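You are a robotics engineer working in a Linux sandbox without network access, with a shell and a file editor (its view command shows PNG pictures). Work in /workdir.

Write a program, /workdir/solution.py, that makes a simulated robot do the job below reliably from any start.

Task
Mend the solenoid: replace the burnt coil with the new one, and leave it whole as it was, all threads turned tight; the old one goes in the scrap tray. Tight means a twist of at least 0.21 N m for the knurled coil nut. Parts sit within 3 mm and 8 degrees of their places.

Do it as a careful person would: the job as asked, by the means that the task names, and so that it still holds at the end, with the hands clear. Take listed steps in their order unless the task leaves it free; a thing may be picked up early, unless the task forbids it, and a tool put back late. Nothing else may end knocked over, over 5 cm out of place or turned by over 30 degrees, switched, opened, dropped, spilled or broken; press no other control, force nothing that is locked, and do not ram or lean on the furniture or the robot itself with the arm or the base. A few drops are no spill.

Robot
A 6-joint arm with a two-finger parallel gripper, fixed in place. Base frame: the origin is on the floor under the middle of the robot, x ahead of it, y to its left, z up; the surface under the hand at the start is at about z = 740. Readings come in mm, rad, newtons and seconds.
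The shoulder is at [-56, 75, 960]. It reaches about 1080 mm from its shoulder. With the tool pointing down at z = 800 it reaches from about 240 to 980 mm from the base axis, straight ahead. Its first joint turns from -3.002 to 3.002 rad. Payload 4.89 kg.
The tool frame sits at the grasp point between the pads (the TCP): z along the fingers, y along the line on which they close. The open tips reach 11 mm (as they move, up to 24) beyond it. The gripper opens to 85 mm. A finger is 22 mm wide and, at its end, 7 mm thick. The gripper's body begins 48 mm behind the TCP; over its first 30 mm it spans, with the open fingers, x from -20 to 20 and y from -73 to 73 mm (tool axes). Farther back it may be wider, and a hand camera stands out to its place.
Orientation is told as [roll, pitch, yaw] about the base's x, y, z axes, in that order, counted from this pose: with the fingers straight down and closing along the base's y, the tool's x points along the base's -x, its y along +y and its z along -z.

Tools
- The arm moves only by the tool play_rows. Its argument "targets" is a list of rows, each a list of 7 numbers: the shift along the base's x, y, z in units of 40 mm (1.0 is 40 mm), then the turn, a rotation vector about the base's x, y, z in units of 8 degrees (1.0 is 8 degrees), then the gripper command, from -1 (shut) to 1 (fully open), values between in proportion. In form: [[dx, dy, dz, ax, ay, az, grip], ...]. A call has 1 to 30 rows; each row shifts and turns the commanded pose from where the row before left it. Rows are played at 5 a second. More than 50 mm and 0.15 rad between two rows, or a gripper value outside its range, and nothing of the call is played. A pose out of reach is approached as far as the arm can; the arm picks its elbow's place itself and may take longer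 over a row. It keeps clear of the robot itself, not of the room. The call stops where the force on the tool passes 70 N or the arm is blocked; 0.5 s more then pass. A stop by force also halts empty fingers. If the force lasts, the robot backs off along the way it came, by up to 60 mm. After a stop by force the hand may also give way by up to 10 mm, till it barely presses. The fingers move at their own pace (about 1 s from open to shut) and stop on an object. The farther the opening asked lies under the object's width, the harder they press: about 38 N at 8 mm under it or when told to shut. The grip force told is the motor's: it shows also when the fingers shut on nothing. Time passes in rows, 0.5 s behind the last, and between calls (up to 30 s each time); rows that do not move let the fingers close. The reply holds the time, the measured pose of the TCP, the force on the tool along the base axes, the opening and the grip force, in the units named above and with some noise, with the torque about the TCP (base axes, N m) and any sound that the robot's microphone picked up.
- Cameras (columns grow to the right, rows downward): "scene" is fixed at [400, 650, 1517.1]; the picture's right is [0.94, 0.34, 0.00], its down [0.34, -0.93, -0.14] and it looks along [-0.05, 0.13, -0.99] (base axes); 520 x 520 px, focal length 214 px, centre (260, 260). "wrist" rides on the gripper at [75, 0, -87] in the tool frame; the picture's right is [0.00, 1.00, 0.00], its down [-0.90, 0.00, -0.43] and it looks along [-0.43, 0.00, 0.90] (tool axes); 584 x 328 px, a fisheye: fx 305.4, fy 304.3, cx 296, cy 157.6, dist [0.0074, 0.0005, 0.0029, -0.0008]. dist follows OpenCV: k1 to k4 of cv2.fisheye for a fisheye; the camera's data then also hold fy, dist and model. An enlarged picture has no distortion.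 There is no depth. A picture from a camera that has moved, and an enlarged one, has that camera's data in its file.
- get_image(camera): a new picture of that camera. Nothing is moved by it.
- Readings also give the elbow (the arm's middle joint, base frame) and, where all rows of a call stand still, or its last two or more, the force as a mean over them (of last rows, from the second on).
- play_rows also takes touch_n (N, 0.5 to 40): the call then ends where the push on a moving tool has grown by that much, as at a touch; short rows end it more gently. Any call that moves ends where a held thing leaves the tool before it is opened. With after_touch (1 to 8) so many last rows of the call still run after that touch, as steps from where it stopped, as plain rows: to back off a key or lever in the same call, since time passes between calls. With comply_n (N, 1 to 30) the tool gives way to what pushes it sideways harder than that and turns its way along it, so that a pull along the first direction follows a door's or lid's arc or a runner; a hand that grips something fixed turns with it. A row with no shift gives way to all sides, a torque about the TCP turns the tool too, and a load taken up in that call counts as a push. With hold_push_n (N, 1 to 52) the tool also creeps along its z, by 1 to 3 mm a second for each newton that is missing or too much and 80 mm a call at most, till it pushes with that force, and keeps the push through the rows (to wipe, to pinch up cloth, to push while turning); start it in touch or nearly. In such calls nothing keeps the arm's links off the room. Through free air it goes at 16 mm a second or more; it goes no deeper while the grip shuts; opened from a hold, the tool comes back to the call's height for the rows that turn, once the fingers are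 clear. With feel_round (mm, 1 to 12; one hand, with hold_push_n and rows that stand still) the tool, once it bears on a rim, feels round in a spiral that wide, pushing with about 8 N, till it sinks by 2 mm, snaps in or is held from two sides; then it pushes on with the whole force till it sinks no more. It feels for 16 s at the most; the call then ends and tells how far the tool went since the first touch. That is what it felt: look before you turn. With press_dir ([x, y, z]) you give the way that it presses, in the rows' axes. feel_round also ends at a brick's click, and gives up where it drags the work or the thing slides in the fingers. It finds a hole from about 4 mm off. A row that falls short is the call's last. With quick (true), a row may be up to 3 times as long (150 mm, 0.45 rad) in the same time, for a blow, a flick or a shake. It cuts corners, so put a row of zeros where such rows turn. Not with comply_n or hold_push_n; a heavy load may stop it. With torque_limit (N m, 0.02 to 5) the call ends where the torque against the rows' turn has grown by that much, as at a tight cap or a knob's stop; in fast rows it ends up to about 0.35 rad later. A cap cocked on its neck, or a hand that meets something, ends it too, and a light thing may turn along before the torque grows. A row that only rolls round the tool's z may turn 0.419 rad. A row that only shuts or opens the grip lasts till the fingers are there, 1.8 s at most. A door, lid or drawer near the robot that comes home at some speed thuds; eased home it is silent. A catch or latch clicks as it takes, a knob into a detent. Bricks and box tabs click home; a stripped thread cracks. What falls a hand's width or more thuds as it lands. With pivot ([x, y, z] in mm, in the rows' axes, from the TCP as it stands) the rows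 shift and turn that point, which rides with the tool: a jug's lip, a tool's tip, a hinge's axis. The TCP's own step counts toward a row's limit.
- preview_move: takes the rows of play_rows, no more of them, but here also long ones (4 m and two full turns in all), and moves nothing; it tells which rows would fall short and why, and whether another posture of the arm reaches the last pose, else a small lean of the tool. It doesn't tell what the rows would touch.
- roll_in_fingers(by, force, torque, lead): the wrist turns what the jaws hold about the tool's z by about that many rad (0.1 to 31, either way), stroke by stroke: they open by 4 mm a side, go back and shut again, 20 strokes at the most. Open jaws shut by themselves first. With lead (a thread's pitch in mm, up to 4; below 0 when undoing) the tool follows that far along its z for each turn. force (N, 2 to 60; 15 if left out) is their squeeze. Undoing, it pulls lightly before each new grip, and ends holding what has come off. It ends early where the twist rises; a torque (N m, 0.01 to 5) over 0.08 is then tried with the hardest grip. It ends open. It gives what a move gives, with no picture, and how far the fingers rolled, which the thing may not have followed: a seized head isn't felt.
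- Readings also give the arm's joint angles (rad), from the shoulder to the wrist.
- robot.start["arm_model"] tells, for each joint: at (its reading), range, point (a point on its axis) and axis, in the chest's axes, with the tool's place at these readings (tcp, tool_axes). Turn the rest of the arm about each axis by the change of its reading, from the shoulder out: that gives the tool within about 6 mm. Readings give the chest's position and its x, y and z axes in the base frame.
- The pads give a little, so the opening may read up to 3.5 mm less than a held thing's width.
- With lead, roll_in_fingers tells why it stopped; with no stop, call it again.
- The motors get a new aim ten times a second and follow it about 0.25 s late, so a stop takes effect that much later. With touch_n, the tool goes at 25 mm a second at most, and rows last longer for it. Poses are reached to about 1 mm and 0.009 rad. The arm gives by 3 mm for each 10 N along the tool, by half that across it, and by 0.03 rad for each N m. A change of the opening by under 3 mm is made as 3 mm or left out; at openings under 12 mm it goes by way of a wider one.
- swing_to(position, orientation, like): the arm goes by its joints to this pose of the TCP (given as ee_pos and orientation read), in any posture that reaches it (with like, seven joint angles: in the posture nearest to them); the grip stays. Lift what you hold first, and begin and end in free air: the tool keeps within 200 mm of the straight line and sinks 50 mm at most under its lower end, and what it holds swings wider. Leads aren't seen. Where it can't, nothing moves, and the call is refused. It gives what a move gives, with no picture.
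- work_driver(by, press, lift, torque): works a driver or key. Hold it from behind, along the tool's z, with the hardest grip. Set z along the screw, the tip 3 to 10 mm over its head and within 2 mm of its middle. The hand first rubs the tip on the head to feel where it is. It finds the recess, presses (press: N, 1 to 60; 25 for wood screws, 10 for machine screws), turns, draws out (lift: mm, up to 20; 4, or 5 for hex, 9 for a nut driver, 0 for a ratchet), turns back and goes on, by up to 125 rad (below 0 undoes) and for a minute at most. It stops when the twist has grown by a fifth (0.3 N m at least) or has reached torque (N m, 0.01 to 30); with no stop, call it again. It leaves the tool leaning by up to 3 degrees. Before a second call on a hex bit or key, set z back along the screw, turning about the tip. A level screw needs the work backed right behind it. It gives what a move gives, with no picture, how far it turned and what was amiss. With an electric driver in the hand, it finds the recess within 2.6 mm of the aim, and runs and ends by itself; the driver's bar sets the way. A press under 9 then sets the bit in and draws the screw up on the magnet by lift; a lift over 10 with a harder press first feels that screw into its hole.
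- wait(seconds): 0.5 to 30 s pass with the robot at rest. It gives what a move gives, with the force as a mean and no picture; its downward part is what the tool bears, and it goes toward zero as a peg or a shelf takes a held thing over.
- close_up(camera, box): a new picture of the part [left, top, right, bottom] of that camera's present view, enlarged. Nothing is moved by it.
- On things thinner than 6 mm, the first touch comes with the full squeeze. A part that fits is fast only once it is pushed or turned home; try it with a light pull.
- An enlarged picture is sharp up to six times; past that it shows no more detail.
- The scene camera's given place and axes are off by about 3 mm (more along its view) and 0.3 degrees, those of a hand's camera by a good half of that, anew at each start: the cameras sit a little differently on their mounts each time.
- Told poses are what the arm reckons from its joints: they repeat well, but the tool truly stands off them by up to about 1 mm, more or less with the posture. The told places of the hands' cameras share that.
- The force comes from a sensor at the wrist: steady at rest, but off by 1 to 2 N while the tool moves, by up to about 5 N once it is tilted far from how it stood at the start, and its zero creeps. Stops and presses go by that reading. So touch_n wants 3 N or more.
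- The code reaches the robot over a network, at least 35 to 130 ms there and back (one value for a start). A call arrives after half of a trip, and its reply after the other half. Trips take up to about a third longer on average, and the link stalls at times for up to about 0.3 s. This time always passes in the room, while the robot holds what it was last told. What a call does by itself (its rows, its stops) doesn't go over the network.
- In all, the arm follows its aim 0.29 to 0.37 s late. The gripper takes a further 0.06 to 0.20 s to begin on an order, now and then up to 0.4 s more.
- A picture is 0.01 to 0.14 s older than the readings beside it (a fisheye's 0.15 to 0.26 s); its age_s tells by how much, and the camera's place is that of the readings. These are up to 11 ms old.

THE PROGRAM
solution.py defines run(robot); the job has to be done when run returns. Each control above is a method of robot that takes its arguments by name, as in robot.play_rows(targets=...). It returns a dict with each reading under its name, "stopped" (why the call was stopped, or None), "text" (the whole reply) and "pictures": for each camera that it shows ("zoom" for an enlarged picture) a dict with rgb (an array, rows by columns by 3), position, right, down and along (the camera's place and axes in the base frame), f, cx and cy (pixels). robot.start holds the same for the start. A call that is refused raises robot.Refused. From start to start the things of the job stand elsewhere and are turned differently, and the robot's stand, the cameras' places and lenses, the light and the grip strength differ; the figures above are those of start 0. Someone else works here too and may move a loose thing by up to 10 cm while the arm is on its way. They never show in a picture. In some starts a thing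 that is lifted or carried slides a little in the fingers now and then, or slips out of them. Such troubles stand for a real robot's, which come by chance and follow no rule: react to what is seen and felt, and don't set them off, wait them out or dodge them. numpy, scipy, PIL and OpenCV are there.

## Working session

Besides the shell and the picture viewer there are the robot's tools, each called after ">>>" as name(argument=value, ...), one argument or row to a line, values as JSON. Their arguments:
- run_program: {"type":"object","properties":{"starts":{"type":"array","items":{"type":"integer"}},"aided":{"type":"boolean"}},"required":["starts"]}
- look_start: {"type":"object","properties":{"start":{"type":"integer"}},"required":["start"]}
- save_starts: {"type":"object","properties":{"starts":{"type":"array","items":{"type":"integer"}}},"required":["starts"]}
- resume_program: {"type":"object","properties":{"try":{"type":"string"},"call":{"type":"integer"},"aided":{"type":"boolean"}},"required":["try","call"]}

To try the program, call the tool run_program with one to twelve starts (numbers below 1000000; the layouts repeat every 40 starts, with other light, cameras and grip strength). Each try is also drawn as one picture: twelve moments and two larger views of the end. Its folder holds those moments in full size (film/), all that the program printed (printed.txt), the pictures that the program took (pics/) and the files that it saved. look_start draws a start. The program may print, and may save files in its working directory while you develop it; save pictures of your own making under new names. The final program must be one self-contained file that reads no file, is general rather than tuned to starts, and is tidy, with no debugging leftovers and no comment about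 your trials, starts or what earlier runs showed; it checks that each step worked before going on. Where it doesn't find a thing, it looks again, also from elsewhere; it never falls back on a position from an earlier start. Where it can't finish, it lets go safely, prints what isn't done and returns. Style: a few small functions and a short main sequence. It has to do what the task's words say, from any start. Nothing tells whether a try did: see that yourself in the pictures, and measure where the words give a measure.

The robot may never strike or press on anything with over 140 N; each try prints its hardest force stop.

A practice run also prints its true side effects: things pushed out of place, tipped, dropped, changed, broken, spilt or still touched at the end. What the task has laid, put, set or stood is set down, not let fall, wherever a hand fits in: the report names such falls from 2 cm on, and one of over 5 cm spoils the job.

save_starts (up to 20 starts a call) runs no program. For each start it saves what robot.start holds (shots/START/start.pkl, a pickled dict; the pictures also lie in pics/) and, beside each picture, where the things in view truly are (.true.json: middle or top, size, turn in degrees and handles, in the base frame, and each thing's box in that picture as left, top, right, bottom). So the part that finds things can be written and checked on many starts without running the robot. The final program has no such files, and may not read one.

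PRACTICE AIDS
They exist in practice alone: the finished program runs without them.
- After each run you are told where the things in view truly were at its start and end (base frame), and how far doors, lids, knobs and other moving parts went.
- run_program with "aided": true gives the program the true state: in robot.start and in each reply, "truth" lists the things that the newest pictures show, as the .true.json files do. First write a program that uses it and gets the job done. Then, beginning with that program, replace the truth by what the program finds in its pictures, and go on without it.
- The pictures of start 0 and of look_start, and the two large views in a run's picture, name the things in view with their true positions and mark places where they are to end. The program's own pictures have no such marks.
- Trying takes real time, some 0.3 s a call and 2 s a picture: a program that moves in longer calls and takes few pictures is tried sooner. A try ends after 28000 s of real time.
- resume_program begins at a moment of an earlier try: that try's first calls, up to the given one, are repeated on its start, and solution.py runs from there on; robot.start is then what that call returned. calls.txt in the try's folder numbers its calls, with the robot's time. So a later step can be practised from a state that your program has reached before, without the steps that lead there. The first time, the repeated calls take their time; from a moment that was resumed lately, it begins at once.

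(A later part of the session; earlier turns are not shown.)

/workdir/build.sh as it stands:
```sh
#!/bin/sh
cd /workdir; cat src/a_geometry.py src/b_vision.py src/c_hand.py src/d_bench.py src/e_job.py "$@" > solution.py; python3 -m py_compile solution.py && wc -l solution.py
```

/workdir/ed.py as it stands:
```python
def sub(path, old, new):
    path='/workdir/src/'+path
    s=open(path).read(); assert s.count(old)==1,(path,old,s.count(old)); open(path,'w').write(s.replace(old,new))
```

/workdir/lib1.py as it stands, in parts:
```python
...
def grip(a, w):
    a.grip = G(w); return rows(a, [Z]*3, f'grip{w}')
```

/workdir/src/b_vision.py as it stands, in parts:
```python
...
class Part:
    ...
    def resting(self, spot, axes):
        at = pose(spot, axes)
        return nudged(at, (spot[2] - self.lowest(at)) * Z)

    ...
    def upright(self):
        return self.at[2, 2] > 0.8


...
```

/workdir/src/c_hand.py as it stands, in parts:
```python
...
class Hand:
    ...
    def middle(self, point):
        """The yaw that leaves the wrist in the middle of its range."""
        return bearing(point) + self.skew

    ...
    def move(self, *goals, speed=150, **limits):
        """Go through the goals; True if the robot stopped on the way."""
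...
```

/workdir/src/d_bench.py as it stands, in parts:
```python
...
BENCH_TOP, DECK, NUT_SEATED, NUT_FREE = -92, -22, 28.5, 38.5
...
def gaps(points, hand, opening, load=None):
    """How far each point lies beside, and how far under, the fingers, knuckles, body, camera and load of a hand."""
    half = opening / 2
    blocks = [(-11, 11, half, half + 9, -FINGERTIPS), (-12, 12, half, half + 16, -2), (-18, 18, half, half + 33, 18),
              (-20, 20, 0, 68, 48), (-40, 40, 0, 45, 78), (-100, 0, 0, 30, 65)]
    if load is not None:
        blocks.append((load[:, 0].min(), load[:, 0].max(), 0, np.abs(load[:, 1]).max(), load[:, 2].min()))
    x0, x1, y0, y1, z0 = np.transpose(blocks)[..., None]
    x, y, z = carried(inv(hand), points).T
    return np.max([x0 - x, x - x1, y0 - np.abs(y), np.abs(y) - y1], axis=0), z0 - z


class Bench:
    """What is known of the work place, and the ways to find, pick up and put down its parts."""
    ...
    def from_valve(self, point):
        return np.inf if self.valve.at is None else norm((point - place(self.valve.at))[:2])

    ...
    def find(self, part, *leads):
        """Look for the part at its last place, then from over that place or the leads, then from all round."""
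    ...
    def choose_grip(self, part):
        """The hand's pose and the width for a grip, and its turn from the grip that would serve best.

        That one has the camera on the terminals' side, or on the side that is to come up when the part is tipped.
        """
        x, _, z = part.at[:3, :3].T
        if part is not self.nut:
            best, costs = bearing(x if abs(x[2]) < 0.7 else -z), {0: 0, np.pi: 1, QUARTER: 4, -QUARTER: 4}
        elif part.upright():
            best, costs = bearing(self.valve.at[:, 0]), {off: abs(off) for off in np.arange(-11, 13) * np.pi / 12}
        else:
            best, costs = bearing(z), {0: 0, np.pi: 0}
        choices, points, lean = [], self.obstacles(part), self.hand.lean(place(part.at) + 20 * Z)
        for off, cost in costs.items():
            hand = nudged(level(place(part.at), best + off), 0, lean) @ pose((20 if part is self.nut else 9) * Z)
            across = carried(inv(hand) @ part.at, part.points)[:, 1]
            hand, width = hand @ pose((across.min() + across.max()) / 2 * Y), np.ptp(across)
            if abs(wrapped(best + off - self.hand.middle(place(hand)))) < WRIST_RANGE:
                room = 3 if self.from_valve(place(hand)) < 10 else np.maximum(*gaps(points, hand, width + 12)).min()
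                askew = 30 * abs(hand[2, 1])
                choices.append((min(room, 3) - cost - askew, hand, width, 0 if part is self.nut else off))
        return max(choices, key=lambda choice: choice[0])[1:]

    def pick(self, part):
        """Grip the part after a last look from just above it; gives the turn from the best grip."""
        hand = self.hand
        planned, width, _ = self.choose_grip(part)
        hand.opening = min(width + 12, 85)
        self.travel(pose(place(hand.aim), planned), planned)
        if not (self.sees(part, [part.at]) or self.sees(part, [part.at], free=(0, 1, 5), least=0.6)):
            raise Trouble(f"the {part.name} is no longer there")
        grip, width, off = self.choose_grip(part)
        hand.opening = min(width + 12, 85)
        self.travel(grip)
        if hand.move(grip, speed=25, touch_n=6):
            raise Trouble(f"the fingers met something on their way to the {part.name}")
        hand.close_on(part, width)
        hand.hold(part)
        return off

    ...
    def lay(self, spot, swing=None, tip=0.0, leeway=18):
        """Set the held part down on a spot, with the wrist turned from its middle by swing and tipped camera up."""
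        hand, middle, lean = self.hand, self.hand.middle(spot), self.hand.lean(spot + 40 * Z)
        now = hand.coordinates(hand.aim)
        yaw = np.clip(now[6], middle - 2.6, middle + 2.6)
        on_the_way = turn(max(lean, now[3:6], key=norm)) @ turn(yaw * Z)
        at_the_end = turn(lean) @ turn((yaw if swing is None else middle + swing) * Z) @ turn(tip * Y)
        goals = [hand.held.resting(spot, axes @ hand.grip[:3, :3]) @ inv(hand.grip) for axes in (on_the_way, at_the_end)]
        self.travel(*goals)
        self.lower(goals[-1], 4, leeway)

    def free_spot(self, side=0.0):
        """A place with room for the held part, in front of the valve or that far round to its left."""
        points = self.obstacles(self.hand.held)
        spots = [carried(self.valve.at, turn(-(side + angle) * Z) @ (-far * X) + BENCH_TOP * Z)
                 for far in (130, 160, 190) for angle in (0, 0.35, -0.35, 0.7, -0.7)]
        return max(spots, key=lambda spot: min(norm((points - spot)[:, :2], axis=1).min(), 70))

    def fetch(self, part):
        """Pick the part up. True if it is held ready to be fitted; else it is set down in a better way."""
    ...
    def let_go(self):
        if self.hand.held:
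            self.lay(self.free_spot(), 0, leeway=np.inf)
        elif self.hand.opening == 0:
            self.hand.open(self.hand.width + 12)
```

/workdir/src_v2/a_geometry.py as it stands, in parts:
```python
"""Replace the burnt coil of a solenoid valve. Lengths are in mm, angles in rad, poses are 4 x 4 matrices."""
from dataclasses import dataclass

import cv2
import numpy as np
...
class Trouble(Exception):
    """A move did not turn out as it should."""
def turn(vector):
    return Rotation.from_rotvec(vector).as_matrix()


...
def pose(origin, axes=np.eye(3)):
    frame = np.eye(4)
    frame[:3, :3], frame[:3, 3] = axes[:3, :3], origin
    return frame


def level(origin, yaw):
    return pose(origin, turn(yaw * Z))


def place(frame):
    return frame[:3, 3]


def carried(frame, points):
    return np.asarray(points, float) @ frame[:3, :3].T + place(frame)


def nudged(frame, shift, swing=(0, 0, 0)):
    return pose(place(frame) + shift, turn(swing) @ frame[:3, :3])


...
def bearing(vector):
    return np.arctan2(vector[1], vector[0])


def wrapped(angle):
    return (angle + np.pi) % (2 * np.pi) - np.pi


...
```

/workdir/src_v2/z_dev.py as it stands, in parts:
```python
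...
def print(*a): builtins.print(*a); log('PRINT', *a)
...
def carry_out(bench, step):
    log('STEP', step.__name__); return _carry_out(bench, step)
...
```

```bash
cd /workdir && ls; ls -d tries/* 2>/dev/null | tail -20; cat src/z_dev.py; cat src/z_stress.py; cat src/z_slide.py; cat brief.sh
```

```text
__pycache__
brief.sh
build.sh
dump.py
ed.py
ev.py
falls.py
fk.py
hue.py
keep_016.py
keep_026.py
lib0.py
lib1.py
margins.py
mkset.py
mont.py
pics
probe1.py
reach.py
rep.sh
runs
set.pkl
shots
solution.py
src
src_v1
src_v2
start0
t1.py
t10.py
t11.py
t12.py
t2.py
t3.py
t4.py
t5.py
t6.py
t7.py
t8.py
t9.py
tight.py
v
vt.py


import builtins, time as _time, traceback
LOG = open('log.txt', 'w')
def log(*a): builtins.print(*a, file=LOG, flush=True)
def print(*a): builtins.print(*a); log('PRINT', *a)
class Logged:
    def __init__(s, robot):
        s._r = robot; s.start = robot.start; s.Refused = robot.Refused; s.n = 0; s.truth = None; s.t = 0
    def __getattr__(s, name):
        def call(**kw):
            s.n += 1
            try: r = getattr(s._r, name)(**kw)
            except s.Refused as e: log(f' #{s.n} REFUSED {name} {e}'); raise
            if name in ('get_image', 'close_up'):
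                s.truth = r.get('truth'); log(f' #{s.n} {name} {kw}')
            elif name == 'preview_move':
                if 'would fall short' in r: log(f' #{s.n} preview', r['text'][:150].replace('\n', ' '))
            else:
                t = kw.get('targets'); s.t = r['time_s']
                what = '' if t is None else f"n={len(t)} d={np.round(np.sum(t,0)[:3]*40,1).tolist()} r={np.round(np.radians(np.sum(t,0)[3:6]*8),2).tolist()}"
                skip = ('truth','stopped','text','time_s','ee_pos','orientation','force','mean force','ft_torque','gripper_width','grasp_force','joint angles','elbow','chest position','chest axes','pictures',"joints allow a turn about the tool's z of")
                more = {k: (r[k][:70] if isinstance(r[k], str) else r[k]) for k in r if k not in skip}
                log(f" #{s.n} {r['time_s']} {what} { {k: v for k, v in kw.items() if k != 'targets'} or ''} -> {r['ee_pos']} {r['orientation']} F{r.get('mean force', r['force'])} T{r['ft_torque'][2]} w{r['gripper_width']} g{r['grasp_force']} {more or ''}")
            return r
        return call
_recognise = recognise
def recognise(view, part, guesses, free):
    t0 = _time.process_time(); score, at = _recognise(view, part, guesses, free)
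    names = {'coil nut': 'knurled coil nut', 'valve': 'burnt coil'}; note = ''
    for t in ROBOT.truth or []:
        if t['name'] == names.get(part.name, part.name):
            c = place(at) if part.name in ('coil nut', 'scrap tray') else carried(at, [-7.5, 0, 0])
            note = f"err {np.round(c - t.get('centre', t.get('top')), 1).tolist()} true yaw {t['yaw']} tilt {t.get('tilt')}"
    log(f"SEES {part.name} {score:.3f} {np.round(place(at),1).tolist()} yaw {np.degrees(bearing(at[:,0])):.1f} z-axis {np.round(at[:3,2],2).tolist()} {note} cpu {_time.process_time()-t0:.1f}")
    im = view.picture['rgb'][:, :, ::-1].copy()
    im[cv2.morphologyEx(np.uint8(view.mask(part.colour)), cv2.MORPH_GRADIENT, np.ones((2, 2))) > 0] = (255, 0, 255)
    im[cv2.morphologyEx(view.draw(part.shape, at), cv2.MORPH_GRADIENT, np.ones((2, 2))) > 0] = (0, 255, 0)
    cv2.putText(im, f'{part.name} {score:.2f}', (3, 36), 0, 0.7, (0, 255, 255), 2)
    cv2.imwrite(f's{ROBOT.n:03d}.jpg', im)
    return score, at
_carry_out = carry_out
def carry_out(bench, step):
    log('STEP', step.__name__); return _carry_out(bench, step)
_run = run
def run(robot):
    global ROBOT
    ROBOT = Logged(robot)
    _run(ROBOT)
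    print('calls', ROBOT.n, 'time', ROBOT.t)
def toss(bench, part, rng):
    hand = bench.hand
    for _ in range(4):
        try:
            bench.let_go()
            if part is bench.nut and nut_height(bench) is not None:
                grip_nut(bench, NUT_FREE, 0); bench.nut.at = nudged(hand.at, -20 * Z); hand.hold(part)
            else:
                bench.find(part); bench.pick(part)
            a, d = rng.uniform(-2.4, 0.2), rng.uniform(75, 150)
            p = carried(bench.valve.at, turn(a * Z) @ (-d * X) + BENCH_TOP * Z)
            bench.travel(level(p, hand.middle(p) + rng.uniform(-1.2, 1.2)))
            hand.move(nudged(hand.aim, 8 * Z, hand.aim[:3, 1] * rng.uniform(-0.5, 0.5)))
            hand.open(hand.width + 6); bench.robot.wait(seconds=4)
            hand.move(level(place(hand.aim), bearing(hand.aim[:, 0])))
            print(f'TOSS {part.name} from {d:.0f} mm'); return
        except Trouble as t: print('toss:', t)
def seat_nut(bench):
    if nut_height(bench) is not None: return True
    return put_on_nut(bench)
def _run(robot):
    bench = Bench(robot); rng = np.random.default_rng(int(sum(robot.start['ee_pos']) * 10))
    ok = all(carry_out(bench, s) for s in (find_parts, take_off_nut))
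    for part, step, n in ((bench.old, scrap_old_coil, 1), (bench.new, fit_new_coil, 3), (bench.nut, seat_nut, 4)):
        for i in range(n):
            if ok: toss(bench, part, rng); t = ROBOT.t; ok = carry_out(bench, step); print('RECOVERED' if ok else 'LOST', round(ROBOT.t - t))
    carry_out(bench, withdraw)
_close_on = Hand.close_on
def close_on(hand, part, width):
    if part.sag:
        up = SLIDE.uniform(12, 24); hand.move(nudged(hand.aim, up * Z), speed=25); part.at = nudged(part.at, up * Z); log('PRINT shallow by', round(up))
    _close_on(hand, part, width)
Hand.close_on = close_on
SLIDE = np.random.default_rng(1)
#!/bin/bash
for d in "$@"; do echo "== $d: $(grep -c SEES $d/log.txt) looks"; grep -E "^PRINT|REFUSED" $d/log.txt | cut -c1-150; done
```

```bash
cd /workdir && ls runs | tail; ls runs/029* ; d=$(ls -d runs/029*/*96* | head -1); echo $d; tail -n 60 $d/log.txt | cut -c1-230
```

```text
026_start55
026_start56
026_start57
026_start58
027_start12
028_start12
029_start81
029_start85
029_start90
029_start96
runs/029_start81:
calls.txt
film
film.png
log.txt
pics
printed.txt
s006.jpg
s009.jpg
s014.jpg
s017.jpg
s020.jpg
s022.jpg
s025.jpg
s027.jpg
s035.jpg
s038.jpg
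s041.jpg
s115.jpg
s119.jpg
s135.jpg
s138.jpg
s143.jpg
s146.jpg
s150.jpg
s164.jpg
s167.jpg
s170.jpg
s174.jpg
s187.jpg
s191.jpg
s203.jpg
s207.jpg
s209.jpg
s212.jpg
s217.jpg
s220.jpg
s224.jpg
s239.jpg
s244.jpg
s252.jpg
s257.jpg
s262.jpg
s265.jpg
s269.jpg
s278.jpg
s285.jpg
s288.jpg
s292.jpg
s305.jpg
s309.jpg
s325.jpg
s330.jpg
s335.jpg
s340.jpg
s345.jpg
s347.jpg
s355.jpg
s360.jpg
s362.jpg
s365.jpg
s370.jpg
s375.jpg
s380.jpg
s385.jpg
s387.jpg
s395.jpg
s400.jpg
s403.jpg
s408.jpg
s413.jpg
s418.jpg
s423.jpg
s425.jpg
s433.jpg
s438.jpg
s440.jpg
s443.jpg
s448.jpg
s453.jpg
s458.jpg
s463.jpg
s465.jpg
s473.jpg
s478.jpg
s480.jpg
solution.py

runs/029_start85:
calls.txt
film
film.png
log.txt
pics
printed.txt
s006.jpg
s009.jpg
s014.jpg
s017.jpg
s020.jpg
s022.jpg
s025.jpg
s027.jpg
s035.jpg
s038.jpg
s041.jpg
s113.jpg
s117.jpg
s133.jpg
s136.jpg
s150.jpg
s153.jpg
s157.jpg
s171.jpg
s174.jpg
s177.jpg
s182.jpg
s196.jpg
s201.jpg
s203.jpg
s207.jpg
s212.jpg
s215.jpg
s223.jpg
s236.jpg
s243.jpg
s261.jpg
s266.jpg
s269.jpg
s271.jpg
s276.jpg
s278.jpg
s281.jpg
s286.jpg
s289.jpg
s291.jpg
s296.jpg
s299.jpg
s301.jpg
s303.jpg
s308.jpg
s310.jpg
s313.jpg
s326.jpg
s331.jpg
s334.jpg
s339.jpg
s344.jpg
s347.jpg
s349.jpg
s354.jpg
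s357.jpg
s360.jpg
s365.jpg
s368.jpg
s381.jpg
s386.jpg
s389.jpg
s394.jpg
s399.jpg
s402.jpg
s404.jpg
s409.jpg
s412.jpg
s414.jpg
s416.jpg
s421.jpg
s423.jpg
s425.jpg
s430.jpg
s433.jpg
s435.jpg
s440.jpg
s442.jpg
s445.jpg
s450.jpg
s453.jpg
s458.jpg
s463.jpg
s466.jpg
s468.jpg
s473.jpg
s476.jpg
s479.jpg
s484.jpg
s486.jpg
s488.jpg
s493.jpg
s496.jpg
s501.jpg
s503.jpg
s506.jpg
s511.jpg
s514.jpg
s516.jpg
s521.jpg
s526.jpg
s529.jpg
s531.jpg
s536.jpg
s539.jpg
s542.jpg
s547.jpg
s550.jpg
s563.jpg
s568.jpg
s571.jpg
s576.jpg
s581.jpg
s584.jpg
s586.jpg
s591.jpg
s594.jpg
s597.jpg
s602.jpg
s605.jpg
solution.py

runs/029_start90:
calls.txt
film
film.png
log.txt
pics
printed.txt
s006.jpg
s009.jpg
s014.jpg
s017.jpg
s020.jpg
s022.jpg
s025.jpg
s027.jpg
s035.jpg
s038.jpg
s041.jpg
s115.jpg
s119.jpg
s135.jpg
s138.jpg
s142.jpg
s152.jpg
s155.jpg
s159.jpg
s174.jpg
s177.jpg
s180.jpg
s184.jpg
s199.jpg
s204.jpg
s207.jpg
s211.jpg
s226.jpg
s230.jpg
s244.jpg
s248.jpg
s263.jpg
s267.jpg
s276.jpg
s283.jpg
s286.jpg
s290.jpg
s306.jpg
s310.jpg
s326.jpg
s330.jpg
s345.jpg
s349.jpg
s364.jpg
s368.jpg
s377.jpg
s384.jpg
s387.jpg
s391.jpg
s407.jpg
s411.jpg
s426.jpg
s430.jpg
s439.jpg
s446.jpg
s449.jpg
s452.jpg
s458.jpg
s474.jpg
s477.jpg
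s480.jpg
s485.jpg
s487.jpg
s490.jpg
s494.jpg
s502.jpg
s509.jpg
s512.jpg
s527.jpg
s530.jpg
s533.jpg
s538.jpg
s541.jpg
s545.jpg
s553.jpg
s560.jpg
s563.jpg
s578.jpg
s581.jpg
s584.jpg
s589.jpg
s592.jpg
s596.jpg
s604.jpg
s611.jpg
s614.jpg
s631.jpg
s634.jpg
s638.jpg
s652.jpg
s655.jpg
s658.jpg
s662.jpg
s670.jpg
s677.jpg
solution.py

runs/029_start96:
calls.txt
film
film.png
log.txt
pics
printed.txt
s006.jpg
s009.jpg
s014.jpg
s017.jpg
s020.jpg
s022.jpg
s025.jpg
s027.jpg
s035.jpg
s038.jpg
s041.jpg
s113.jpg
s117.jpg
s133.jpg
s136.jpg
s141.jpg
s144.jpg
s148.jpg
s162.jpg
s165.jpg
s168.jpg
s172.jpg
s187.jpg
s192.jpg
s195.jpg
s199.jpg
s214.jpg
s218.jpg
s227.jpg
s234.jpg
s237.jpg
s241.jpg
s257.jpg
s262.jpg
s265.jpg
s269.jpg
s284.jpg
s288.jpg
s303.jpg
s307.jpg
s316.jpg
s323.jpg
s326.jpg
s330.jpg
s346.jpg
s351.jpg
s356.jpg
s361.jpg
s366.jpg
s368.jpg
s373.jpg
s376.jpg
s381.jpg
s396.jpg
s400.jpg
s409.jpg
s416.jpg
s419.jpg
s422.jpg
s426.jpg
s440.jpg
s443.jpg
s446.jpg
s450.jpg
s458.jpg
s465.jpg
s468.jpg
s483.jpg
s486.jpg
s489.jpg
s494.jpg
s496.jpg
s498.jpg
s500.jpg
s502.jpg
s507.jpg
s509.jpg
s511.jpg
s513.jpg
s515.jpg
s520.jpg
s522.jpg
s524.jpg
s526.jpg
s528.jpg
s533.jpg
s535.jpg
s537.jpg
s539.jpg
s541.jpg
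s546.jpg
s548.jpg
s551.jpg
s555.jpg
s563.jpg
s570.jpg
s573.jpg
s588.jpg
s591.jpg
s594.jpg
s599.jpg
s602.jpg
s606.jpg
s613.jpg
s616.jpg
s619.jpg
s623.jpg
s630.jpg
s633.jpg
s636.jpg
s640.jpg
s647.jpg
s650.jpg
s653.jpg
s657.jpg
solution.py
runs/029_start85/s196.jpgtail: cannot open 'runs/029_start85/s196.jpg/log.txt' for reading: Not a directory
```

```bash
cd /workdir && grep -n -E "^ #(48[0-9]|49[0-9]|50[0-9]) |^PRINT|^SEES" runs/029_start96/log.txt | sed -n '/#483/,/#509/p' | cut -c1-260; grep PRINT runs/029_start96/log.txt | tail -20
```

```text
547: #483 close_up {'camera': 'wrist', 'box': [221, 89, 370, 239]}
548:SEES coil nut 0.097 [537.6, 680.4, 847.4] yaw 44.9 z-axis [0.0, 0.0, 1.0] err [130.6, 195.4, 101.4] true yaw 61.0 tilt 0 cpu 0.0
549: #484 916.0 n=1 d=[0.1, 0.1, -0.1] r=[-0.0, -0.0, 0.0]  -> [537.5, 680.2, 926.2] [0.002, 0.0, 0.728] F[0.2, -0.7, -0.5] T0.03 w85.1 g0.0 
550: #485 917.1 n=2 d=[0.0, 0.0, 0.0] r=[0.0, -0.0, 0.0]  -> [537.5, 680.2, 926.2] [0.002, 0.0, 0.728] F[0.1, -0.87, -0.57] T0.03 w85.1 g0.1 
551: #486 close_up {'camera': 'wrist', 'box': [221, 89, 370, 239]}
552:SEES coil nut 0.097 [537.6, 680.4, 847.3] yaw 44.9 z-axis [0.0, 0.0, 1.0] err [130.6, 195.4, 101.3] true yaw 61.0 tilt 0 cpu 0.0
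553: #487 918.6 n=3 d=[-72.7, 15.4, -0.1] r=[-0.0, -0.0, 0.08]  -> [465.3, 695.1, 926.1] [-0.003, -0.003, 0.808] F[0.6, -1.3, -1.0] T0.03 w85.1 g0.1 
554: #488 920.0 n=2 d=[0.0, 0.0, 0.0] r=[-0.0, -0.0, 0.0]  -> [465.3, 695.2, 926.1] [-0.002, -0.003, 0.808] F[0.77, -1.37, -0.96] T0.03 w85.1 g0.0 
555: #489 close_up {'camera': 'wrist', 'box': [252, 59, 341, 149]}
556:SEES coil nut 0.380 [475.9, 680.3, 869.9] yaw 60.2 z-axis [0.18, 0.31, 0.93] err [68.9, 195.3, 123.9] true yaw 61.0 tilt 0 cpu 0.6
557: #490 922.6 n=6 d=[-7.3, -10.3, 135.0] r=[-0.0, 0.0, -0.0]  -> [457.8, 685.2, 1060.7] [-0.002, -0.003, 0.808] F[0.4, -0.7, -0.2] T0.01 w85.1 g0.0 
558: #491 923.7 n=2 d=[0.0, 0.0, 0.0] r=[0.0, -0.0, -0.0]  -> [457.9, 685.3, 1060.9] [-0.002, -0.003, 0.808] F[0.48, -0.88, -0.37] T0.01 w85.1 g0.0 
559: #492 get_image {'camera': 'wrist'}
560: #493 925.0 n=2 d=[0.0, 0.0, 0.0] r=[0.0, 0.0, -0.0]  -> [457.9, 685.3, 1060.9] [-0.002, -0.003, 0.808] F[0.47, -0.85, -0.36] T0.01 w85.1 g0.2 
561: #494 close_up {'camera': 'wrist', 'box': [223, 91, 293, 161]}
562:SEES coil nut 0.615 [487.8, 671.4, 854.2] yaw 154.3 z-axis [-0.9, 0.43, 0.0] err [80.8, 186.4, 108.2] true yaw 61.0 tilt 0 cpu 0.5
563: #495 926.7 n=2 d=[0.0, 0.0, 0.0] r=[0.0, 0.0, 0.0]  -> [457.9, 685.3, 1060.9] [-0.002, -0.003, 0.808] F[0.45, -0.87, -0.36] T0.01 w85.1 g0.2 
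564: #496 close_up {'camera': 'wrist', 'box': [227, 112, 295, 180]}
565:SEES coil nut 0.712 [495.2, 681.8, 851.4] yaw -35.8 z-axis [0.81, -0.58, 0.0] err [88.2, 196.8, 105.4] true yaw 61.0 tilt 0 cpu 0.5
566: #497 928.5 n=2 d=[0.0, 0.0, 0.0] r=[0.0, -0.0, -0.0]  -> [457.9, 685.3, 1060.9] [-0.002, -0.003, 0.808] F[0.47, -0.85, -0.34] T0.02 w85.1 g0.1 
567: #498 close_up {'camera': 'wrist', 'box': [202, 76, 260, 134]}
568:SEES coil nut 0.569 [521.1, 658.8, 783.9] yaw -2.2 z-axis [0.0, 0.0, 1.0] err [114.1, 173.8, 37.9] true yaw 61.0 tilt 0 cpu 0.5
569: #499 930.2 n=2 d=[0.0, 0.0, 0.0] r=[0.0, -0.0, -0.0]  -> [457.9, 685.3, 1060.9] [-0.002, -0.003, 0.808] F[0.46, -0.86, -0.35] T0.01 w85.1 g0.0 
570: #500 close_up {'camera': 'wrist', 'box': [181, 96, 237, 152]}
571:SEES coil nut 0.081 [623.5, 677.9, 704.1] yaw -25.6 z-axis [0.0, 0.0, 1.0] err [216.5, 192.9, -41.9] true yaw 61.0 tilt 0 cpu 0.6
572: #501 932.1 n=2 d=[0.0, 0.0, 0.0] r=[-0.0, 0.0, 0.0]  -> [457.9, 685.3, 1060.9] [-0.002, -0.003, 0.808] F[0.47, -0.86, -0.32] T0.01 w85.1 g0.1 
573: #502 close_up {'camera': 'wrist', 'box': [85, 113, 131, 160]}
574:SEES coil nut 0.344 [762.8, 515.8, 713.1] yaw 56.0 z-axis [0.56, 0.83, 0.0] err [355.8, 30.8, -32.9] true yaw 61.0 tilt 0 cpu 0.6
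575: #503 934.9 n=7 d=[120.2, -98.1, 0.2] r=[-0.0, 0.0, -0.19]  -> [578.1, 587.8, 1060.9] [0.008, 0.002, 0.625] F[-0.6, -0.4, -0.2] T0.04 w85.1 g0.0 
576: #504 936.0 n=2 d=[0.0, 0.0, 0.0] r=[-0.0, 0.0, -0.0]  -> [578.1, 587.8, 1060.9] [0.007, 0.002, 0.616] F[-0.36, -0.3, -0.16] T0.04 w85.1 g0.1 
577: #505 get_image {'camera': 'wrist'}
578: #506 937.3 n=2 d=[0.0, 0.0, 0.0] r=[-0.0, 0.0, -0.0]  -> [578.1, 587.8, 1060.9] [0.007, 0.002, 0.616] F[-0.25, -0.35, -0.2] T0.04 w85.1 g0.1 
579: #507 close_up {'camera': 'wrist', 'box': [328, 89, 396, 158]}
580:SEES coil nut 0.655 [542.5, 634.8, 856.6] yaw 133.0 z-axis [-0.68, 0.73, 0.0] err [135.5, 149.8, 110.6] true yaw 61.0 tilt 0 cpu 0.5
581: #508 939.1 n=2 d=[0.0, 0.0, 0.0] r=[-0.0, 0.0, 0.0]  -> [578.1, 587.8, 1060.9] [0.007, 0.002, 0.616] F[-0.23, -0.31, -0.19] T0.04 w85.1 g0.0 
582: #509 close_up {'camera': 'wrist', 'box': [287, 216, 333, 262]}
PRINT shallow by 22
PRINT shallow by 17
PRINT shallow by 19
PRINT RECOVERED 129
PRINT shallow by 12
PRINT TOSS new coil from 89 mm
PRINT shallow by 21
PRINT shallow by 18
PRINT RECOVERED 124
PRINT TOSS coil nut from 134 mm
PRINT RECOVERED 37
PRINT TOSS coil nut from 78 mm
PRINT RECOVERED 99
PRINT TOSS coil nut from 112 mm
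PRINT seat_nut: the fingers met something on their way to the coil nut
PRINT seat_nut: the fingers met something on their way to the coil nut
PRINT seat_nut: the fingers met something on their way to the coil nut
PRINT seat_nut: the fingers met something on their way to the coil nut
PRINT LOST 99
PRINT calls 662 time 1136.7
```

```bash
cd /workdir && tail -n 48 runs/029_start96/log.txt | cut -c1-250; ls runs/029_start96/film
```

```text
 #625 1077.2 n=1 d=[-0.6, -0.4, -3.0] r=[-0.0, -0.0, -0.0]  -> [485.9, 629.6, 873.8] [-0.003, 0.0, 0.786] F[0.2, -0.5, -0.6] T0.04 w40.3 g0.0 
 #626 1082.4 n=22 d=[-0.1, 0.2, -108.1] r=[0.0, 0.0, -0.0] {'touch_n': 6} -> [486.0, 630.9, 771.2] [-0.004, -0.005, 0.787] F[-0.5, -1.7, 1.2] T0.05 w40.3 g0.0 {'stopped in row 22': 'the force on the tool changed by as much as was asked; the commanded
PRINT seat_nut: the fingers met something on their way to the coil nut
 #627 1087.4 n=11 d=[0.0, 0.0, 105.4] r=[0.0, 0.0, -0.0] {'touch_n': 25} -> [485.5, 630.0, 876.3] [-0.004, -0.002, 0.785] F[-0.3, -0.5, -0.5] T0.01 w40.3 g0.1 
 #628 1089.1 n=4 d=[51.8, 49.8, 49.6] r=[0.0, 0.0, -0.06]  -> [537.1, 680.0, 925.7] [0.002, 0.003, 0.729] F[0.0, -0.5, -0.1] T0.04 w40.3 g0.0 
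 #629 1091.0 n=2 d=[0.0, 0.0, 0.0] r=[-0.0, 0.0, -0.0]  -> [537.2, 679.9, 926.2] [0.004, 0.003, 0.729] F[-0.24, -0.65, -0.19] T0.04 w85.1 g0.1 
 #630 close_up {'camera': 'wrist', 'box': [220, 90, 369, 239]}
SEES coil nut 0.097 [537.6, 680.4, 847.8] yaw 44.9 z-axis [0.0, 0.0, 1.0] err [53.6, 52.4, 101.8] true yaw 80.0 tilt 0 cpu 0.0
 #631 1092.0 n=1 d=[0.2, 0.2, 0.1] r=[-0.0, -0.0, -0.0]  -> [537.2, 679.9, 926.2] [0.004, 0.003, 0.729] F[-0.4, -0.7, -0.3] T0.04 w85.1 g0.1 
 #632 1093.2 n=2 d=[0.0, 0.0, 0.0] r=[0.0, 0.0, -0.0]  -> [537.2, 679.9, 926.2] [0.004, 0.003, 0.729] F[-0.25, -0.64, -0.2] T0.04 w85.1 g0.0 
 #633 close_up {'camera': 'wrist', 'box': [220, 90, 369, 239]}
SEES coil nut 0.097 [537.6, 680.4, 847.8] yaw 44.9 z-axis [0.0, 0.0, 1.0] err [53.6, 52.4, 101.8] true yaw 80.0 tilt 0 cpu 0.0
 #634 1094.7 n=3 d=[-51.8, -49.8, -0.1] r=[-0.0, -0.0, 0.01]  -> [485.3, 630.4, 926.6] [-0.005, -0.002, 0.738] F[0.3, -0.6, -1.0] T0.05 w85.1 g0.1 
 #635 1095.8 n=2 d=[0.0, 0.0, 0.0] r=[0.0, 0.0, 0.0]  -> [485.4, 630.4, 926.2] [-0.005, 0.0, 0.738] F[-0.02, -0.4, -0.79] T0.05 w85.1 g0.1 
 #636 close_up {'camera': 'wrist', 'box': [251, 60, 340, 149]}
SEES coil nut 0.970 [485.7, 630.5, 744.9] yaw 16.8 z-axis [0.0, 0.0, 1.0] err [1.7, 2.5, -1.1] true yaw 80.0 tilt 0 cpu 0.6
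 #638 1097.9 n=3 d=[0.3, 0.2, -49.6] r=[0.0, 0.0, 0.05]  -> [485.8, 630.6, 876.9] [0.0, -0.003, 0.782] F[0.3, -0.4, 0.0] T0.06 w39.9 g0.0 
 #639 1099.1 n=2 d=[0.0, 0.0, 0.0] r=[0.0, -0.0, -0.0]  -> [485.9, 630.5, 877.1] [0.0, -0.003, 0.782] F[0.23, -0.47, 0.06] T0.05 w39.9 g0.0 
 #640 close_up {'camera': 'wrist', 'box': [242, 67, 348, 173]}
SEES coil nut 0.975 [485.6, 630.2, 745.9] yaw 22.3 z-axis [0.0, 0.0, 1.0] err [1.6, 2.2, -0.1] true yaw 80.0 tilt 0 cpu 0.0
 #642 1100.3 n=1 d=[-0.2, -0.3, -3.2] r=[-0.0, 0.0, 0.0]  -> [485.8, 630.3, 873.3] [0.0, -0.003, 0.782] F[-0.1, -0.2, 0.4] T0.04 w39.9 g0.1 
 #643 1105.6 n=22 d=[-0.1, -0.0, -107.6] r=[-0.0, 0.0, 0.0] {'touch_n': 6} -> [486.2, 630.3, 770.6] [0.0, -0.01, 0.782] F[-0.2, -0.7, -0.4] T0.06 w39.9 g0.1 {'stopped in row 22': 'the force on the tool changed by as much as was asked; the commanded p
PRINT seat_nut: the fingers met something on their way to the coil nut
 #644 1110.5 n=11 d=[0.0, 0.0, 106.0] r=[0.0, -0.0, -0.0] {'touch_n': 25} -> [485.1, 630.6, 876.6] [0.004, 0.002, 0.782] F[-0.1, -1.1, -0.5] T0.02 w39.9 g0.0 
 #645 1112.1 n=4 d=[51.8, 50.0, 49.5] r=[-0.0, 0.0, -0.05]  -> [536.7, 680.2, 925.8] [0.002, 0.004, 0.733] F[-0.6, -0.9, -0.4] T0.03 w39.9 g0.0 
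 #646 1113.8 n=2 d=[0.0, 0.0, 0.0] r=[-0.0, 0.0, -0.0]  -> [536.6, 680.2, 925.9] [0.002, 0.003, 0.735] F[-0.57, -0.86, -0.3] T0.04 w85.1 g0.0 
 #647 close_up {'camera': 'wrist', 'box': [219, 91, 368, 240]}
SEES coil nut 0.097 [537.6, 680.4, 847.9] yaw 44.9 z-axis [0.0, 0.0, 1.0] err [53.6, 52.4, 101.9] true yaw 80.0 tilt 0 cpu 0.0
 #648 1114.9 n=1 d=[0.5, 0.1, 0.1] r=[0.0, -0.0, -0.0]  -> [537.7, 680.0, 926.0] [-0.003, -0.002, 0.726] F[-0.6, -1.0, -0.7] T0.04 w85.1 g0.0 
 #649 1116.0 n=2 d=[0.0, 0.0, 0.0] r=[-0.0, -0.0, -0.0]  -> [537.7, 679.9, 925.8] [-0.004, 0.0, 0.728] F[-0.62, -1.03, -0.58] T0.04 w85.1 g0.1 
 #650 close_up {'camera': 'wrist', 'box': [221, 89, 371, 239]}
SEES coil nut 0.097 [537.6, 680.4, 847.5] yaw 44.9 z-axis [0.0, 0.0, 1.0] err [53.6, 52.4, 101.5] true yaw 80.0 tilt 0 cpu 0.0
 #651 1117.5 n=3 d=[-52.1, -50.0, 0.1] r=[0.0, 0.0, 0.01]  -> [485.4, 630.3, 925.6] [-0.003, 0.0, 0.737] F[0.2, -0.2, -0.1] T0.05 w85.1 g0.0 
 #652 1118.7 n=2 d=[0.0, 0.0, 0.0] r=[-0.0, -0.0, -0.0]  -> [485.5, 630.3, 925.8] [-0.003, 0.002, 0.737] F[0.3, -0.15, -0.18] T0.06 w85.1 g0.0 
 #653 close_up {'camera': 'wrist', 'box': [251, 60, 340, 149]}
SEES coil nut 0.972 [485.8, 630.5, 744.9] yaw 5.7 z-axis [0.0, 0.0, 1.0] err [1.8, 2.5, -1.1] true yaw 80.0 tilt 0 cpu 0.6
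 #655 1121.5 n=3 d=[0.2, 0.3, -49.3] r=[0.0, 0.0, 0.05]  -> [485.5, 630.2, 876.8] [-0.003, 0.001, 0.783] F[-0.2, -0.8, 0.1] T0.04 w39.9 g0.0 
 #656 1122.6 n=2 d=[0.0, 0.0, 0.0] r=[-0.0, 0.0, 0.0]  -> [485.5, 630.2, 876.8] [-0.003, 0.001, 0.783] F[-0.34, -0.68, -0.04] T0.04 w39.9 g0.2 
 #657 close_up {'camera': 'wrist', 'box': [242, 68, 349, 174]}
SEES coil nut 0.975 [485.8, 630.2, 745.4] yaw -1.9 z-axis [0.0, 0.0, 1.0] err [1.8, 2.2, -0.6] true yaw 80.0 tilt 0 cpu 0.0
 #659 1123.8 n=1 d=[0.2, -0.1, -3.1] r=[0.0, 0.0, 0.0]  -> [485.6, 630.2, 873.6] [-0.003, 0.001, 0.783] F[-0.1, -1.3, -0.2] T0.06 w39.9 g0.1 
 #660 1129.0 n=22 d=[0.1, 0.0, -108.2] r=[0.0, 0.0, 0.0] {'touch_n': 6} -> [486.4, 630.8, 770.8] [0.0, -0.007, 0.784] F[-0.5, -0.7, 0.3] T0.03 w39.9 g0.0 {'stopped in row 22': 'the force on the tool changed by as much as was asked; the commanded p'}
PRINT seat_nut: the fingers met something on their way to the coil nut
PRINT LOST 99
STEP withdraw
 #661 1134.0 n=11 d=[0.0, 0.0, 105.8] r=[0.0, -0.0, -0.0] {'touch_n': 25} -> [485.7, 630.1, 876.3] [0.002, 0.0, 0.783] F[-0.3, -0.8, -0.4] T0.02 w39.9 g0.0 
 #662 1136.7 n=10 d=[-97.1, -125.9, 184.6] r=[-0.0, 0.0, -0.04]  -> [388.7, 504.2, 1061.8] [0.004, 0.0, 0.745] F[0.1, -0.9, -0.9] T0.04 w39.9 g0.1 
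PRINT calls 662 time 1136.7
00_0s.png
01_30s.png
02_68s.png
03_122s.png
04_193s.png
05_269s.png
06_380s.png
07_534s.png
08_741s.png
09_868s.png
10_1016s.png
11_1137s.png
```

```bash
cd /workdir && cp -r src src_v3 && python3 - <<'EOF'
from ed import sub
sub('a_geometry.py', "from dataclasses import dataclass\n", "from dataclasses import dataclass\nfrom itertools import product\n")
sub('d_bench.py', "(-40, 40, 0, 45, 78)", "(-50, 50, 0, 50, 76)")
sub('d_bench.py', """        for off, cost in costs.items():
            hand = nudged(level(place(part.at), best + off), 0, lean) @ pose((20 if part is self.nut else 9) * Z)
""", """        off_valve, depth = turn(bearing(place(part.at - self.valve.at)) * Z) @ Y, 20 if part is self.nut else 9
        for (off, cost), tilt in product(costs.items(), (0, 0.2)):
            hand = nudged(level(place(part.at), best + off), 0, lean + tilt * off_valve) @ pose(depth * Z)
""")
sub('d_bench.py', "choices.append((min(room, 3) - cost - askew, hand,", "choices.append((min(room, 3) - cost - askew - 15 * tilt, hand,")
sub('d_bench.py', """        if hand.move(grip, speed=25, touch_n=6):
            raise Trouble(f"the fingers met something on their way to the {part.name}")""", """        if hand.move(grip, speed=25, touch_n=6) and norm(place(hand.at - grip)) > 6:
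            raise Trouble(f"the fingers met something on their way to the {part.name}")""")
sub('d_bench.py', """        goals = [hand.held.resting(spot, axes @ hand.grip[:3, :3]) @ inv(hand.grip) for axes in (on_the_way, at_the_end)]
""", """        goals = [hand.held.resting(spot, axes @ hand.grip[:3, :3]) @ inv(hand.grip)
                 for axes in (on_the_way, at_the_end)]
""")
EOF
cat > src/z_near.py <<'EOF'
def put_near(bench, part, xy):
    hand = bench.hand
    for _ in range(4):
        try:
            bench.let_go()
            bench.find(part)
            if not bench.fetch(part): continue
            p = carried(bench.valve.at, [*xy, BENCH_TOP]); b = bearing(place(bench.valve.at) - p)
            if abs(xy[1]) > 80: b = bearing(bench.valve.at[:, 1]) + (np.pi if xy[1] > 0 else 0)
            sw = np.clip(wrapped(b - hand.middle(p)), -2.6, 2.6)
            old = hand.lean; hand.lean = lambda q: -0.3 * turn(b * Z) @ Y
            try: bench.lay(p, sw)
            finally: hand.lean = old
            print(f'PUT {part.name} at {xy}'); return
        except Trouble as t: print('put:', t)
def away(part):
    def step(bench):
        bench.find(part)
        if bench.from_valve(place(part.at)) > 120 and part.upright(): return True
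        print('  at', np.round(carried(inv(bench.valve.at), place(part.at)), 1), np.round(part.at[:3, 2], 2))
        g = bench.choose_grip(part)[0]; print('  grip tilt', round(float(np.degrees(np.arccos(min(g[2, 2], 1)))), 1), 'yaw', round(np.degrees(wrapped(bearing(g[:, 0]) - bearing(bench.valve.at[:, 0])))))
        if bench.fetch(part): bench.lay(bench.free_spot(), 0)
        return False
    return step
def _run(robot):
    bench = Bench(robot); rng = np.random.default_rng(int(sum(robot.start['ee_pos']) * 10))
    ok = all(carry_out(bench, s) for s in (find_parts, take_off_nut, scrap_old_coil))
    for xy in [(-rng.uniform(68, 82), rng.uniform(-30, 30)), (rng.uniform(-30, 30), rng.choice([-1, 1]) * rng.uniform(98, 108))]:
        if ok: put_near(bench, bench.new, xy); t = ROBOT.t; ok = carry_out(bench, away(bench.new)); print('RECOVERED' if ok else 'LOST', round(ROBOT.t - t))
    ok = ok and carry_out(bench, fit_new_coil)
    for xy in [(-rng.uniform(61, 68), rng.uniform(-15, 15)), (-rng.uniform(68, 76), rng.uniform(-15, 15)), (-rng.uniform(62, 85), rng.uniform(-45, 45)), (rng.uniform(-30, 30), rng.choice([-1, 1]) * rng.uniform(91, 98))]:
        if ok: put_near(bench, bench.nut, xy); t = ROBOT.t; ok = carry_out(bench, away(bench.nut)); print('RECOVERED' if ok else 'LOST', round(ROBOT.t - t))
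    ok = ok and carry_out(bench, put_on_nut)
    carry_out(bench, withdraw)
EOF
./build.sh src/z_dev.py src/z_near.py
```

```text
741 solution.py
```

>>> run_program(
  starts=[96,43,47],
  aided=true,
)

```text
start 96: the program ran to its end; ended at 993 s after 485 calls; force stops 0; side effects: none; picture: runs/030_start96/film.png
truly, at the start (base frame, mm): new coil middle [455.0, 558.0, 762.0], turned -34.0 degrees; knurled coil nut middle [537.0, 679.0, 860.0], turned -45.0 degrees; burnt coil middle [532.0, 674.0, 832.0], turned -45.0 degrees; scrap tray top [700.0, 544.0, 744.0], turned -45.0 degrees
truly, at the end (base frame, mm): new coil middle [532.0, 674.0, 832.0], turned -45.0 degrees; knurled coil nut middle [537.0, 679.0, 860.0], turned 91.0 degrees; burnt coil middle [695.0, 539.0, 766.0], turned -45.0 degrees; scrap tray top [700.0, 544.0, 744.0], turned -45.0 degrees; scrap tray middle [700.0, 544.0, 755.0], turned -45.0 degrees
PUT new coil at (-81.40249108028368, -22.32385814994737)
  at [-69.5 -18.9 -69.4] [-0.01  0.    1.  ]
  grip tilt 11.5 yaw 15
RECOVERED 48
PUT new coil at (-1.3569523835167736, np.float64(103.51867981193156))
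  at [ -0.7  94.7 -69.7] [-0.01 -0.    1.  ]
  grip tilt 0.0 yaw -91
RECOVERED 43
PUT coil nut at (-65.49690225464045, 7.462152372528426)
  at [-62.8   7.8 -88.2] [0. 0. 1.]
  grip tilt 11.5 yaw 0
RECOVERED 42
PUT coil nut at (-69.58199276320522, 2.166872687206066)
  at [-68.7   2.4 -88.7] [0. 0. 1.]
  grip tilt 11.5 yaw 0
RECOVERED 39
PUT coil nut at (-84.31246422595179, 22.165492771161567)
  at [-81.6  22.5 -87.9] [0. 0. 1.]
  grip tilt 11.5 yaw -15
RECOVERED 35
PUT coil nut at (18.695206654343373, np.float64(96.03496036034157))
  at [ 20.3  95.2 -88. ] [0. 0. 1.]
  grip tilt 0.0 yaw -90
RECOVERED 40
calls 485 time 992.6

start 43: the program ran to its end; ended at 1018 s after 491 calls; force stops 0; side effects: none; picture: runs/030_start43/film.png
truly, at the start (base frame, mm): new coil middle [468.0, 583.0, 762.0], turned -8.0 degrees; knurled coil nut middle [573.0, 643.0, 860.0], turned -45.0 degrees; burnt coil middle [567.0, 638.0, 832.0], turned -45.0 degrees; scrap tray top [735.0, 509.0, 744.0], turned -45.0 degrees
truly, at the end (base frame, mm): new coil middle [567.0, 638.0, 832.0], turned -45.0 degrees; knurled coil nut middle [573.0, 643.0, 860.0], turned 82.0 degrees; burnt coil middle [730.0, 503.0, 766.0], turned -45.0 degrees; scrap tray top [735.0, 509.0, 744.0], turned -45.0 degrees; scrap tray middle [735.0, 509.0, 755.0], turned -45.0 degrees
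PUT new coil at (-69.55079074187539, 5.127138975394146)
  at [-63.6   0.6 -70.2] [-0.    0.01  1.  ]
  grip tilt 11.5 yaw 5
RECOVERED 52
PUT new coil at (-13.337150691833369, np.float64(-107.46279793226923))
  at [-10.4 -93.8 -67. ] [-0.16  0.08  0.98]
  grip tilt 0.0 yaw 105
RECOVERED 47
PUT coil nut at (-63.91655492404048, 2.017178323878632)
  at [-61.9   0.7 -88.2] [0. 0. 1.]
  grip tilt 11.5 yaw 0
RECOVERED 43
PUT coil nut at (-72.20962662350644, -7.260850244437439)
  at [-72.3  -9.3 -88.8] [0. 0. 1.]
  grip tilt 11.5 yaw 0
RECOVERED 37
PUT coil nut at (-84.6087577264019, 19.1983696363026)
  at [-84.6  18.3 -88.1] [0. 0. 1.]
  grip tilt 0.0 yaw 0
RECOVERED 35
PUT coil nut at (9.537002045507727, np.float64(-96.27309420730519))
  at [ 11.9 -97.8 -89.9] [0. 0. 1.]
  grip tilt 0.0 yaw 75
RECOVERED 41
calls 491 time 1018.0

start 47: the program ran to its end; ended at 1176 s after 551 calls; force stops 0; side effects: none; picture: runs/030_start47/film.png
truly, at the start (base frame, mm): new coil middle [587.0, 442.0, 762.0], turned 161.0 degrees; knurled coil nut middle [608.0, 538.0, 860.0], turned -45.0 degrees; burnt coil middle [603.0, 532.0, 832.0], turned -45.0 degrees; scrap tray top [771.0, 403.0, 744.0], turned -45.0 degrees
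truly, at the end (base frame, mm): new coil middle [603.0, 533.0, 832.0], turned -44.0 degrees; knurled coil nut middle [608.0, 538.0, 860.0], turned 27.0 degrees; burnt coil middle [764.0, 397.0, 766.0], turned -45.0 degrees; scrap tray top [771.0, 403.0, 744.0], turned -45.0 degrees; scrap tray middle [771.0, 403.0, 755.0], turned -45.0 degrees
put: the fingers missed the new coil
put: the new coil slipped out of the fingers
PUT new coil at (-69.28313878318993, -2.042582693099831)
  at [-63.8   0.9 -69.1] [-0.    0.01  1.  ]
  grip tilt 11.5 yaw -3
step: the new coil slipped out of the fingers
  at [-63.9  11.5 -69.9] [-0.    0.01  1.  ]
  grip tilt 11.5 yaw 5
RECOVERED 87
PUT new coil at (17.439775921170416, np.float64(-102.55566922104407))
  at [ 16.1 -92.6 -67.9] [-0.1   0.11  0.99]
  grip tilt 0.0 yaw 87
RECOVERED 48
PUT coil nut at (-66.38254457539077, 2.514437401776295)
  at [-65.4   4.2 -88. ] [0. 0. 1.]
  grip tilt 11.5 yaw 0
RECOVERED 42
PUT coil nut at (-72.63020421659552, -14.733895716233608)
  at [-72.5 -13.8 -87.9] [0. 0. 1.]
  grip tilt 11.5 yaw 15
RECOVERED 41
PUT coil nut at (-77.66306374042357, 17.851878015864592)
  at [-76.6  18.3 -87.9] [0. 0. 1.]
  grip tilt 11.5 yaw -15
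RECOVERED 37
PUT coil nut at (13.108641462105496, np.float64(-91.28889478293311))
  at [ 14.8 -92.  -89.2] [0. 0. 1.]
  grip tilt 0.0 yaw 90
RECOVERED 43
calls 551 time 1176.2
```

```bash
cd /workdir && for s in 96 43 47; do echo "== $s"; grep -E "stopped in row" runs/030_start$s/log.txt | grep "'touch_n': 6" | cut -c1-200; done; ./build.sh && awk 'length > 120 {print FILENAME": "FNR": "length}' solution.py; python3 -m pyflakes solution.py 2>&1 | head; grep -n -i -E "truth|open\(|debug|start [0-9]|trial|run [0-9]|print" solution.py; sed -n '/def choose_grip/,/def free_spot/p' solution.py
```

```text
== 96
== 43
== 47
657 solution.py
python3.13: No module named pyflakes
268:    def open(self, opening):
273:        self.open(0)
452:        hand.open(hand.width + 12)
500:            self.hand.open(self.hand.width + 12)
517:    hand.open(40)
622:            hand.open(40)
638:            print(f"{step.__name__}: {trouble}")
657:    print("Not done: " + ", ".join(step.__name__ for step in steps) if steps else "The solenoid is mended.")
    def choose_grip(self, part):
        """The hand's pose and the width for a grip, and its turn from the grip that would serve best.

        That one has the camera on the terminals' side, or on the side that is to come up when the part is tipped.
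        """
        x, _, z = part.at[:3, :3].T
        if part is not self.nut:
            best, costs = bearing(x if abs(x[2]) < 0.7 else -z), {0: 0, np.pi: 1, QUARTER: 4, -QUARTER: 4}
        elif part.upright():
            best, costs = bearing(self.valve.at[:, 0]), {off: abs(off) for off in np.arange(-11, 13) * np.pi / 12}
        else:
            best, costs = bearing(z), {0: 0, np.pi: 0}
        choices, points, lean = [], self.obstacles(part), self.hand.lean(place(part.at) + 20 * Z)
        off_valve, depth = turn(bearing(place(part.at - self.valve.at)) * Z) @ Y, 20 if part is self.nut else 9
        for (off, cost), tilt in product(costs.items(), (0, 0.2)):
            hand = nudged(level(place(part.at), best + off), 0, lean + tilt * off_valve) @ pose(depth * Z)
            across = carried(inv(hand) @ part.at, part.points)[:, 1]
            hand, width = hand @ pose((across.min() + across.max()) / 2 * Y), np.ptp(across)
            if abs(wrapped(best + off - self.hand.middle(place(hand)))) < WRIST_RANGE:
                room = 3 if self.from_valve(place(hand)) < 10 else np.maximum(*gaps(points, hand, width + 12)).min()
                askew = 30 * abs(hand[2, 1])
                choices.append((min(room, 3) - cost - askew - 15 * tilt, hand, width, 0 if part is self.nut else off))
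        return max(choices, key=lambda choice: choice[0])[1:]

    def pick(self, part):
        """Grip the part after a last look from just above it; gives the turn from the best grip."""
        hand = self.hand
        planned, width, _ = self.choose_grip(part)
        hand.opening = min(width + 12, 85)
        self.travel(pose(place(hand.aim), planned), planned)
        if not (self.sees(part, [part.at]) or self.sees(part, [part.at], free=(0, 1, 5), least=0.6)):
            raise Trouble(f"the {part.name} is no longer there")
        grip, width, off = self.choose_grip(part)
        hand.opening = min(width + 12, 85)
        self.travel(grip)
        if hand.move(grip, speed=25, touch_n=6) and norm(place(hand.at - grip)) > 6:
            raise Trouble(f"the fingers met something on their way to the {part.name}")
        hand.close_on(part, width)
        hand.hold(part)
        return off

    def lower(self, goal, touch, leeway=18):
        """Feel the way down to the goal and let go there, unless the touch comes sooner than the leeway allows."""
        hand, part = self.hand, self.hand.held
        above = pose(at_height(place(goal), place(hand.aim)[2]), goal)
        touched = hand.move(above, nudged(goal, 6 * Z), speed=25, touch_n=touch + 3)
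        touched = touched or hand.move(nudged(goal, -40 * Z), speed=8, touch_n=touch)
        if not touched or place(hand.at)[2] > place(goal)[2] + part.sag + leeway:
            self.bumps.append(place(part.at))
            raise Trouble(f"the {part.name} did not come to rest where it should")
        hand.open(hand.width + 12)

    def lay(self, spot, swing=None, tip=0.0, leeway=18):
        """Set the held part down on a spot, with the wrist turned from its middle by swing and tipped camera up."""
        hand, middle, lean = self.hand, self.hand.middle(spot), self.hand.lean(spot + 40 * Z)
        now = hand.coordinates(hand.aim)
        yaw = np.clip(now[6], middle - 2.6, middle + 2.6)
        on_the_way = turn(max(lean, now[3:6], key=norm)) @ turn(yaw * Z)
        at_the_end = turn(lean) @ turn((yaw if swing is None else middle + swing) * Z) @ turn(tip * Y)
        goals = [hand.held.resting(spot, axes @ hand.grip[:3, :3]) @ inv(hand.grip)
                 for axes in (on_the_way, at_the_end)]
        self.travel(*goals)
        self.lower(goals[-1], 4, leeway)

    def free_spot(self, side=0.0):
```

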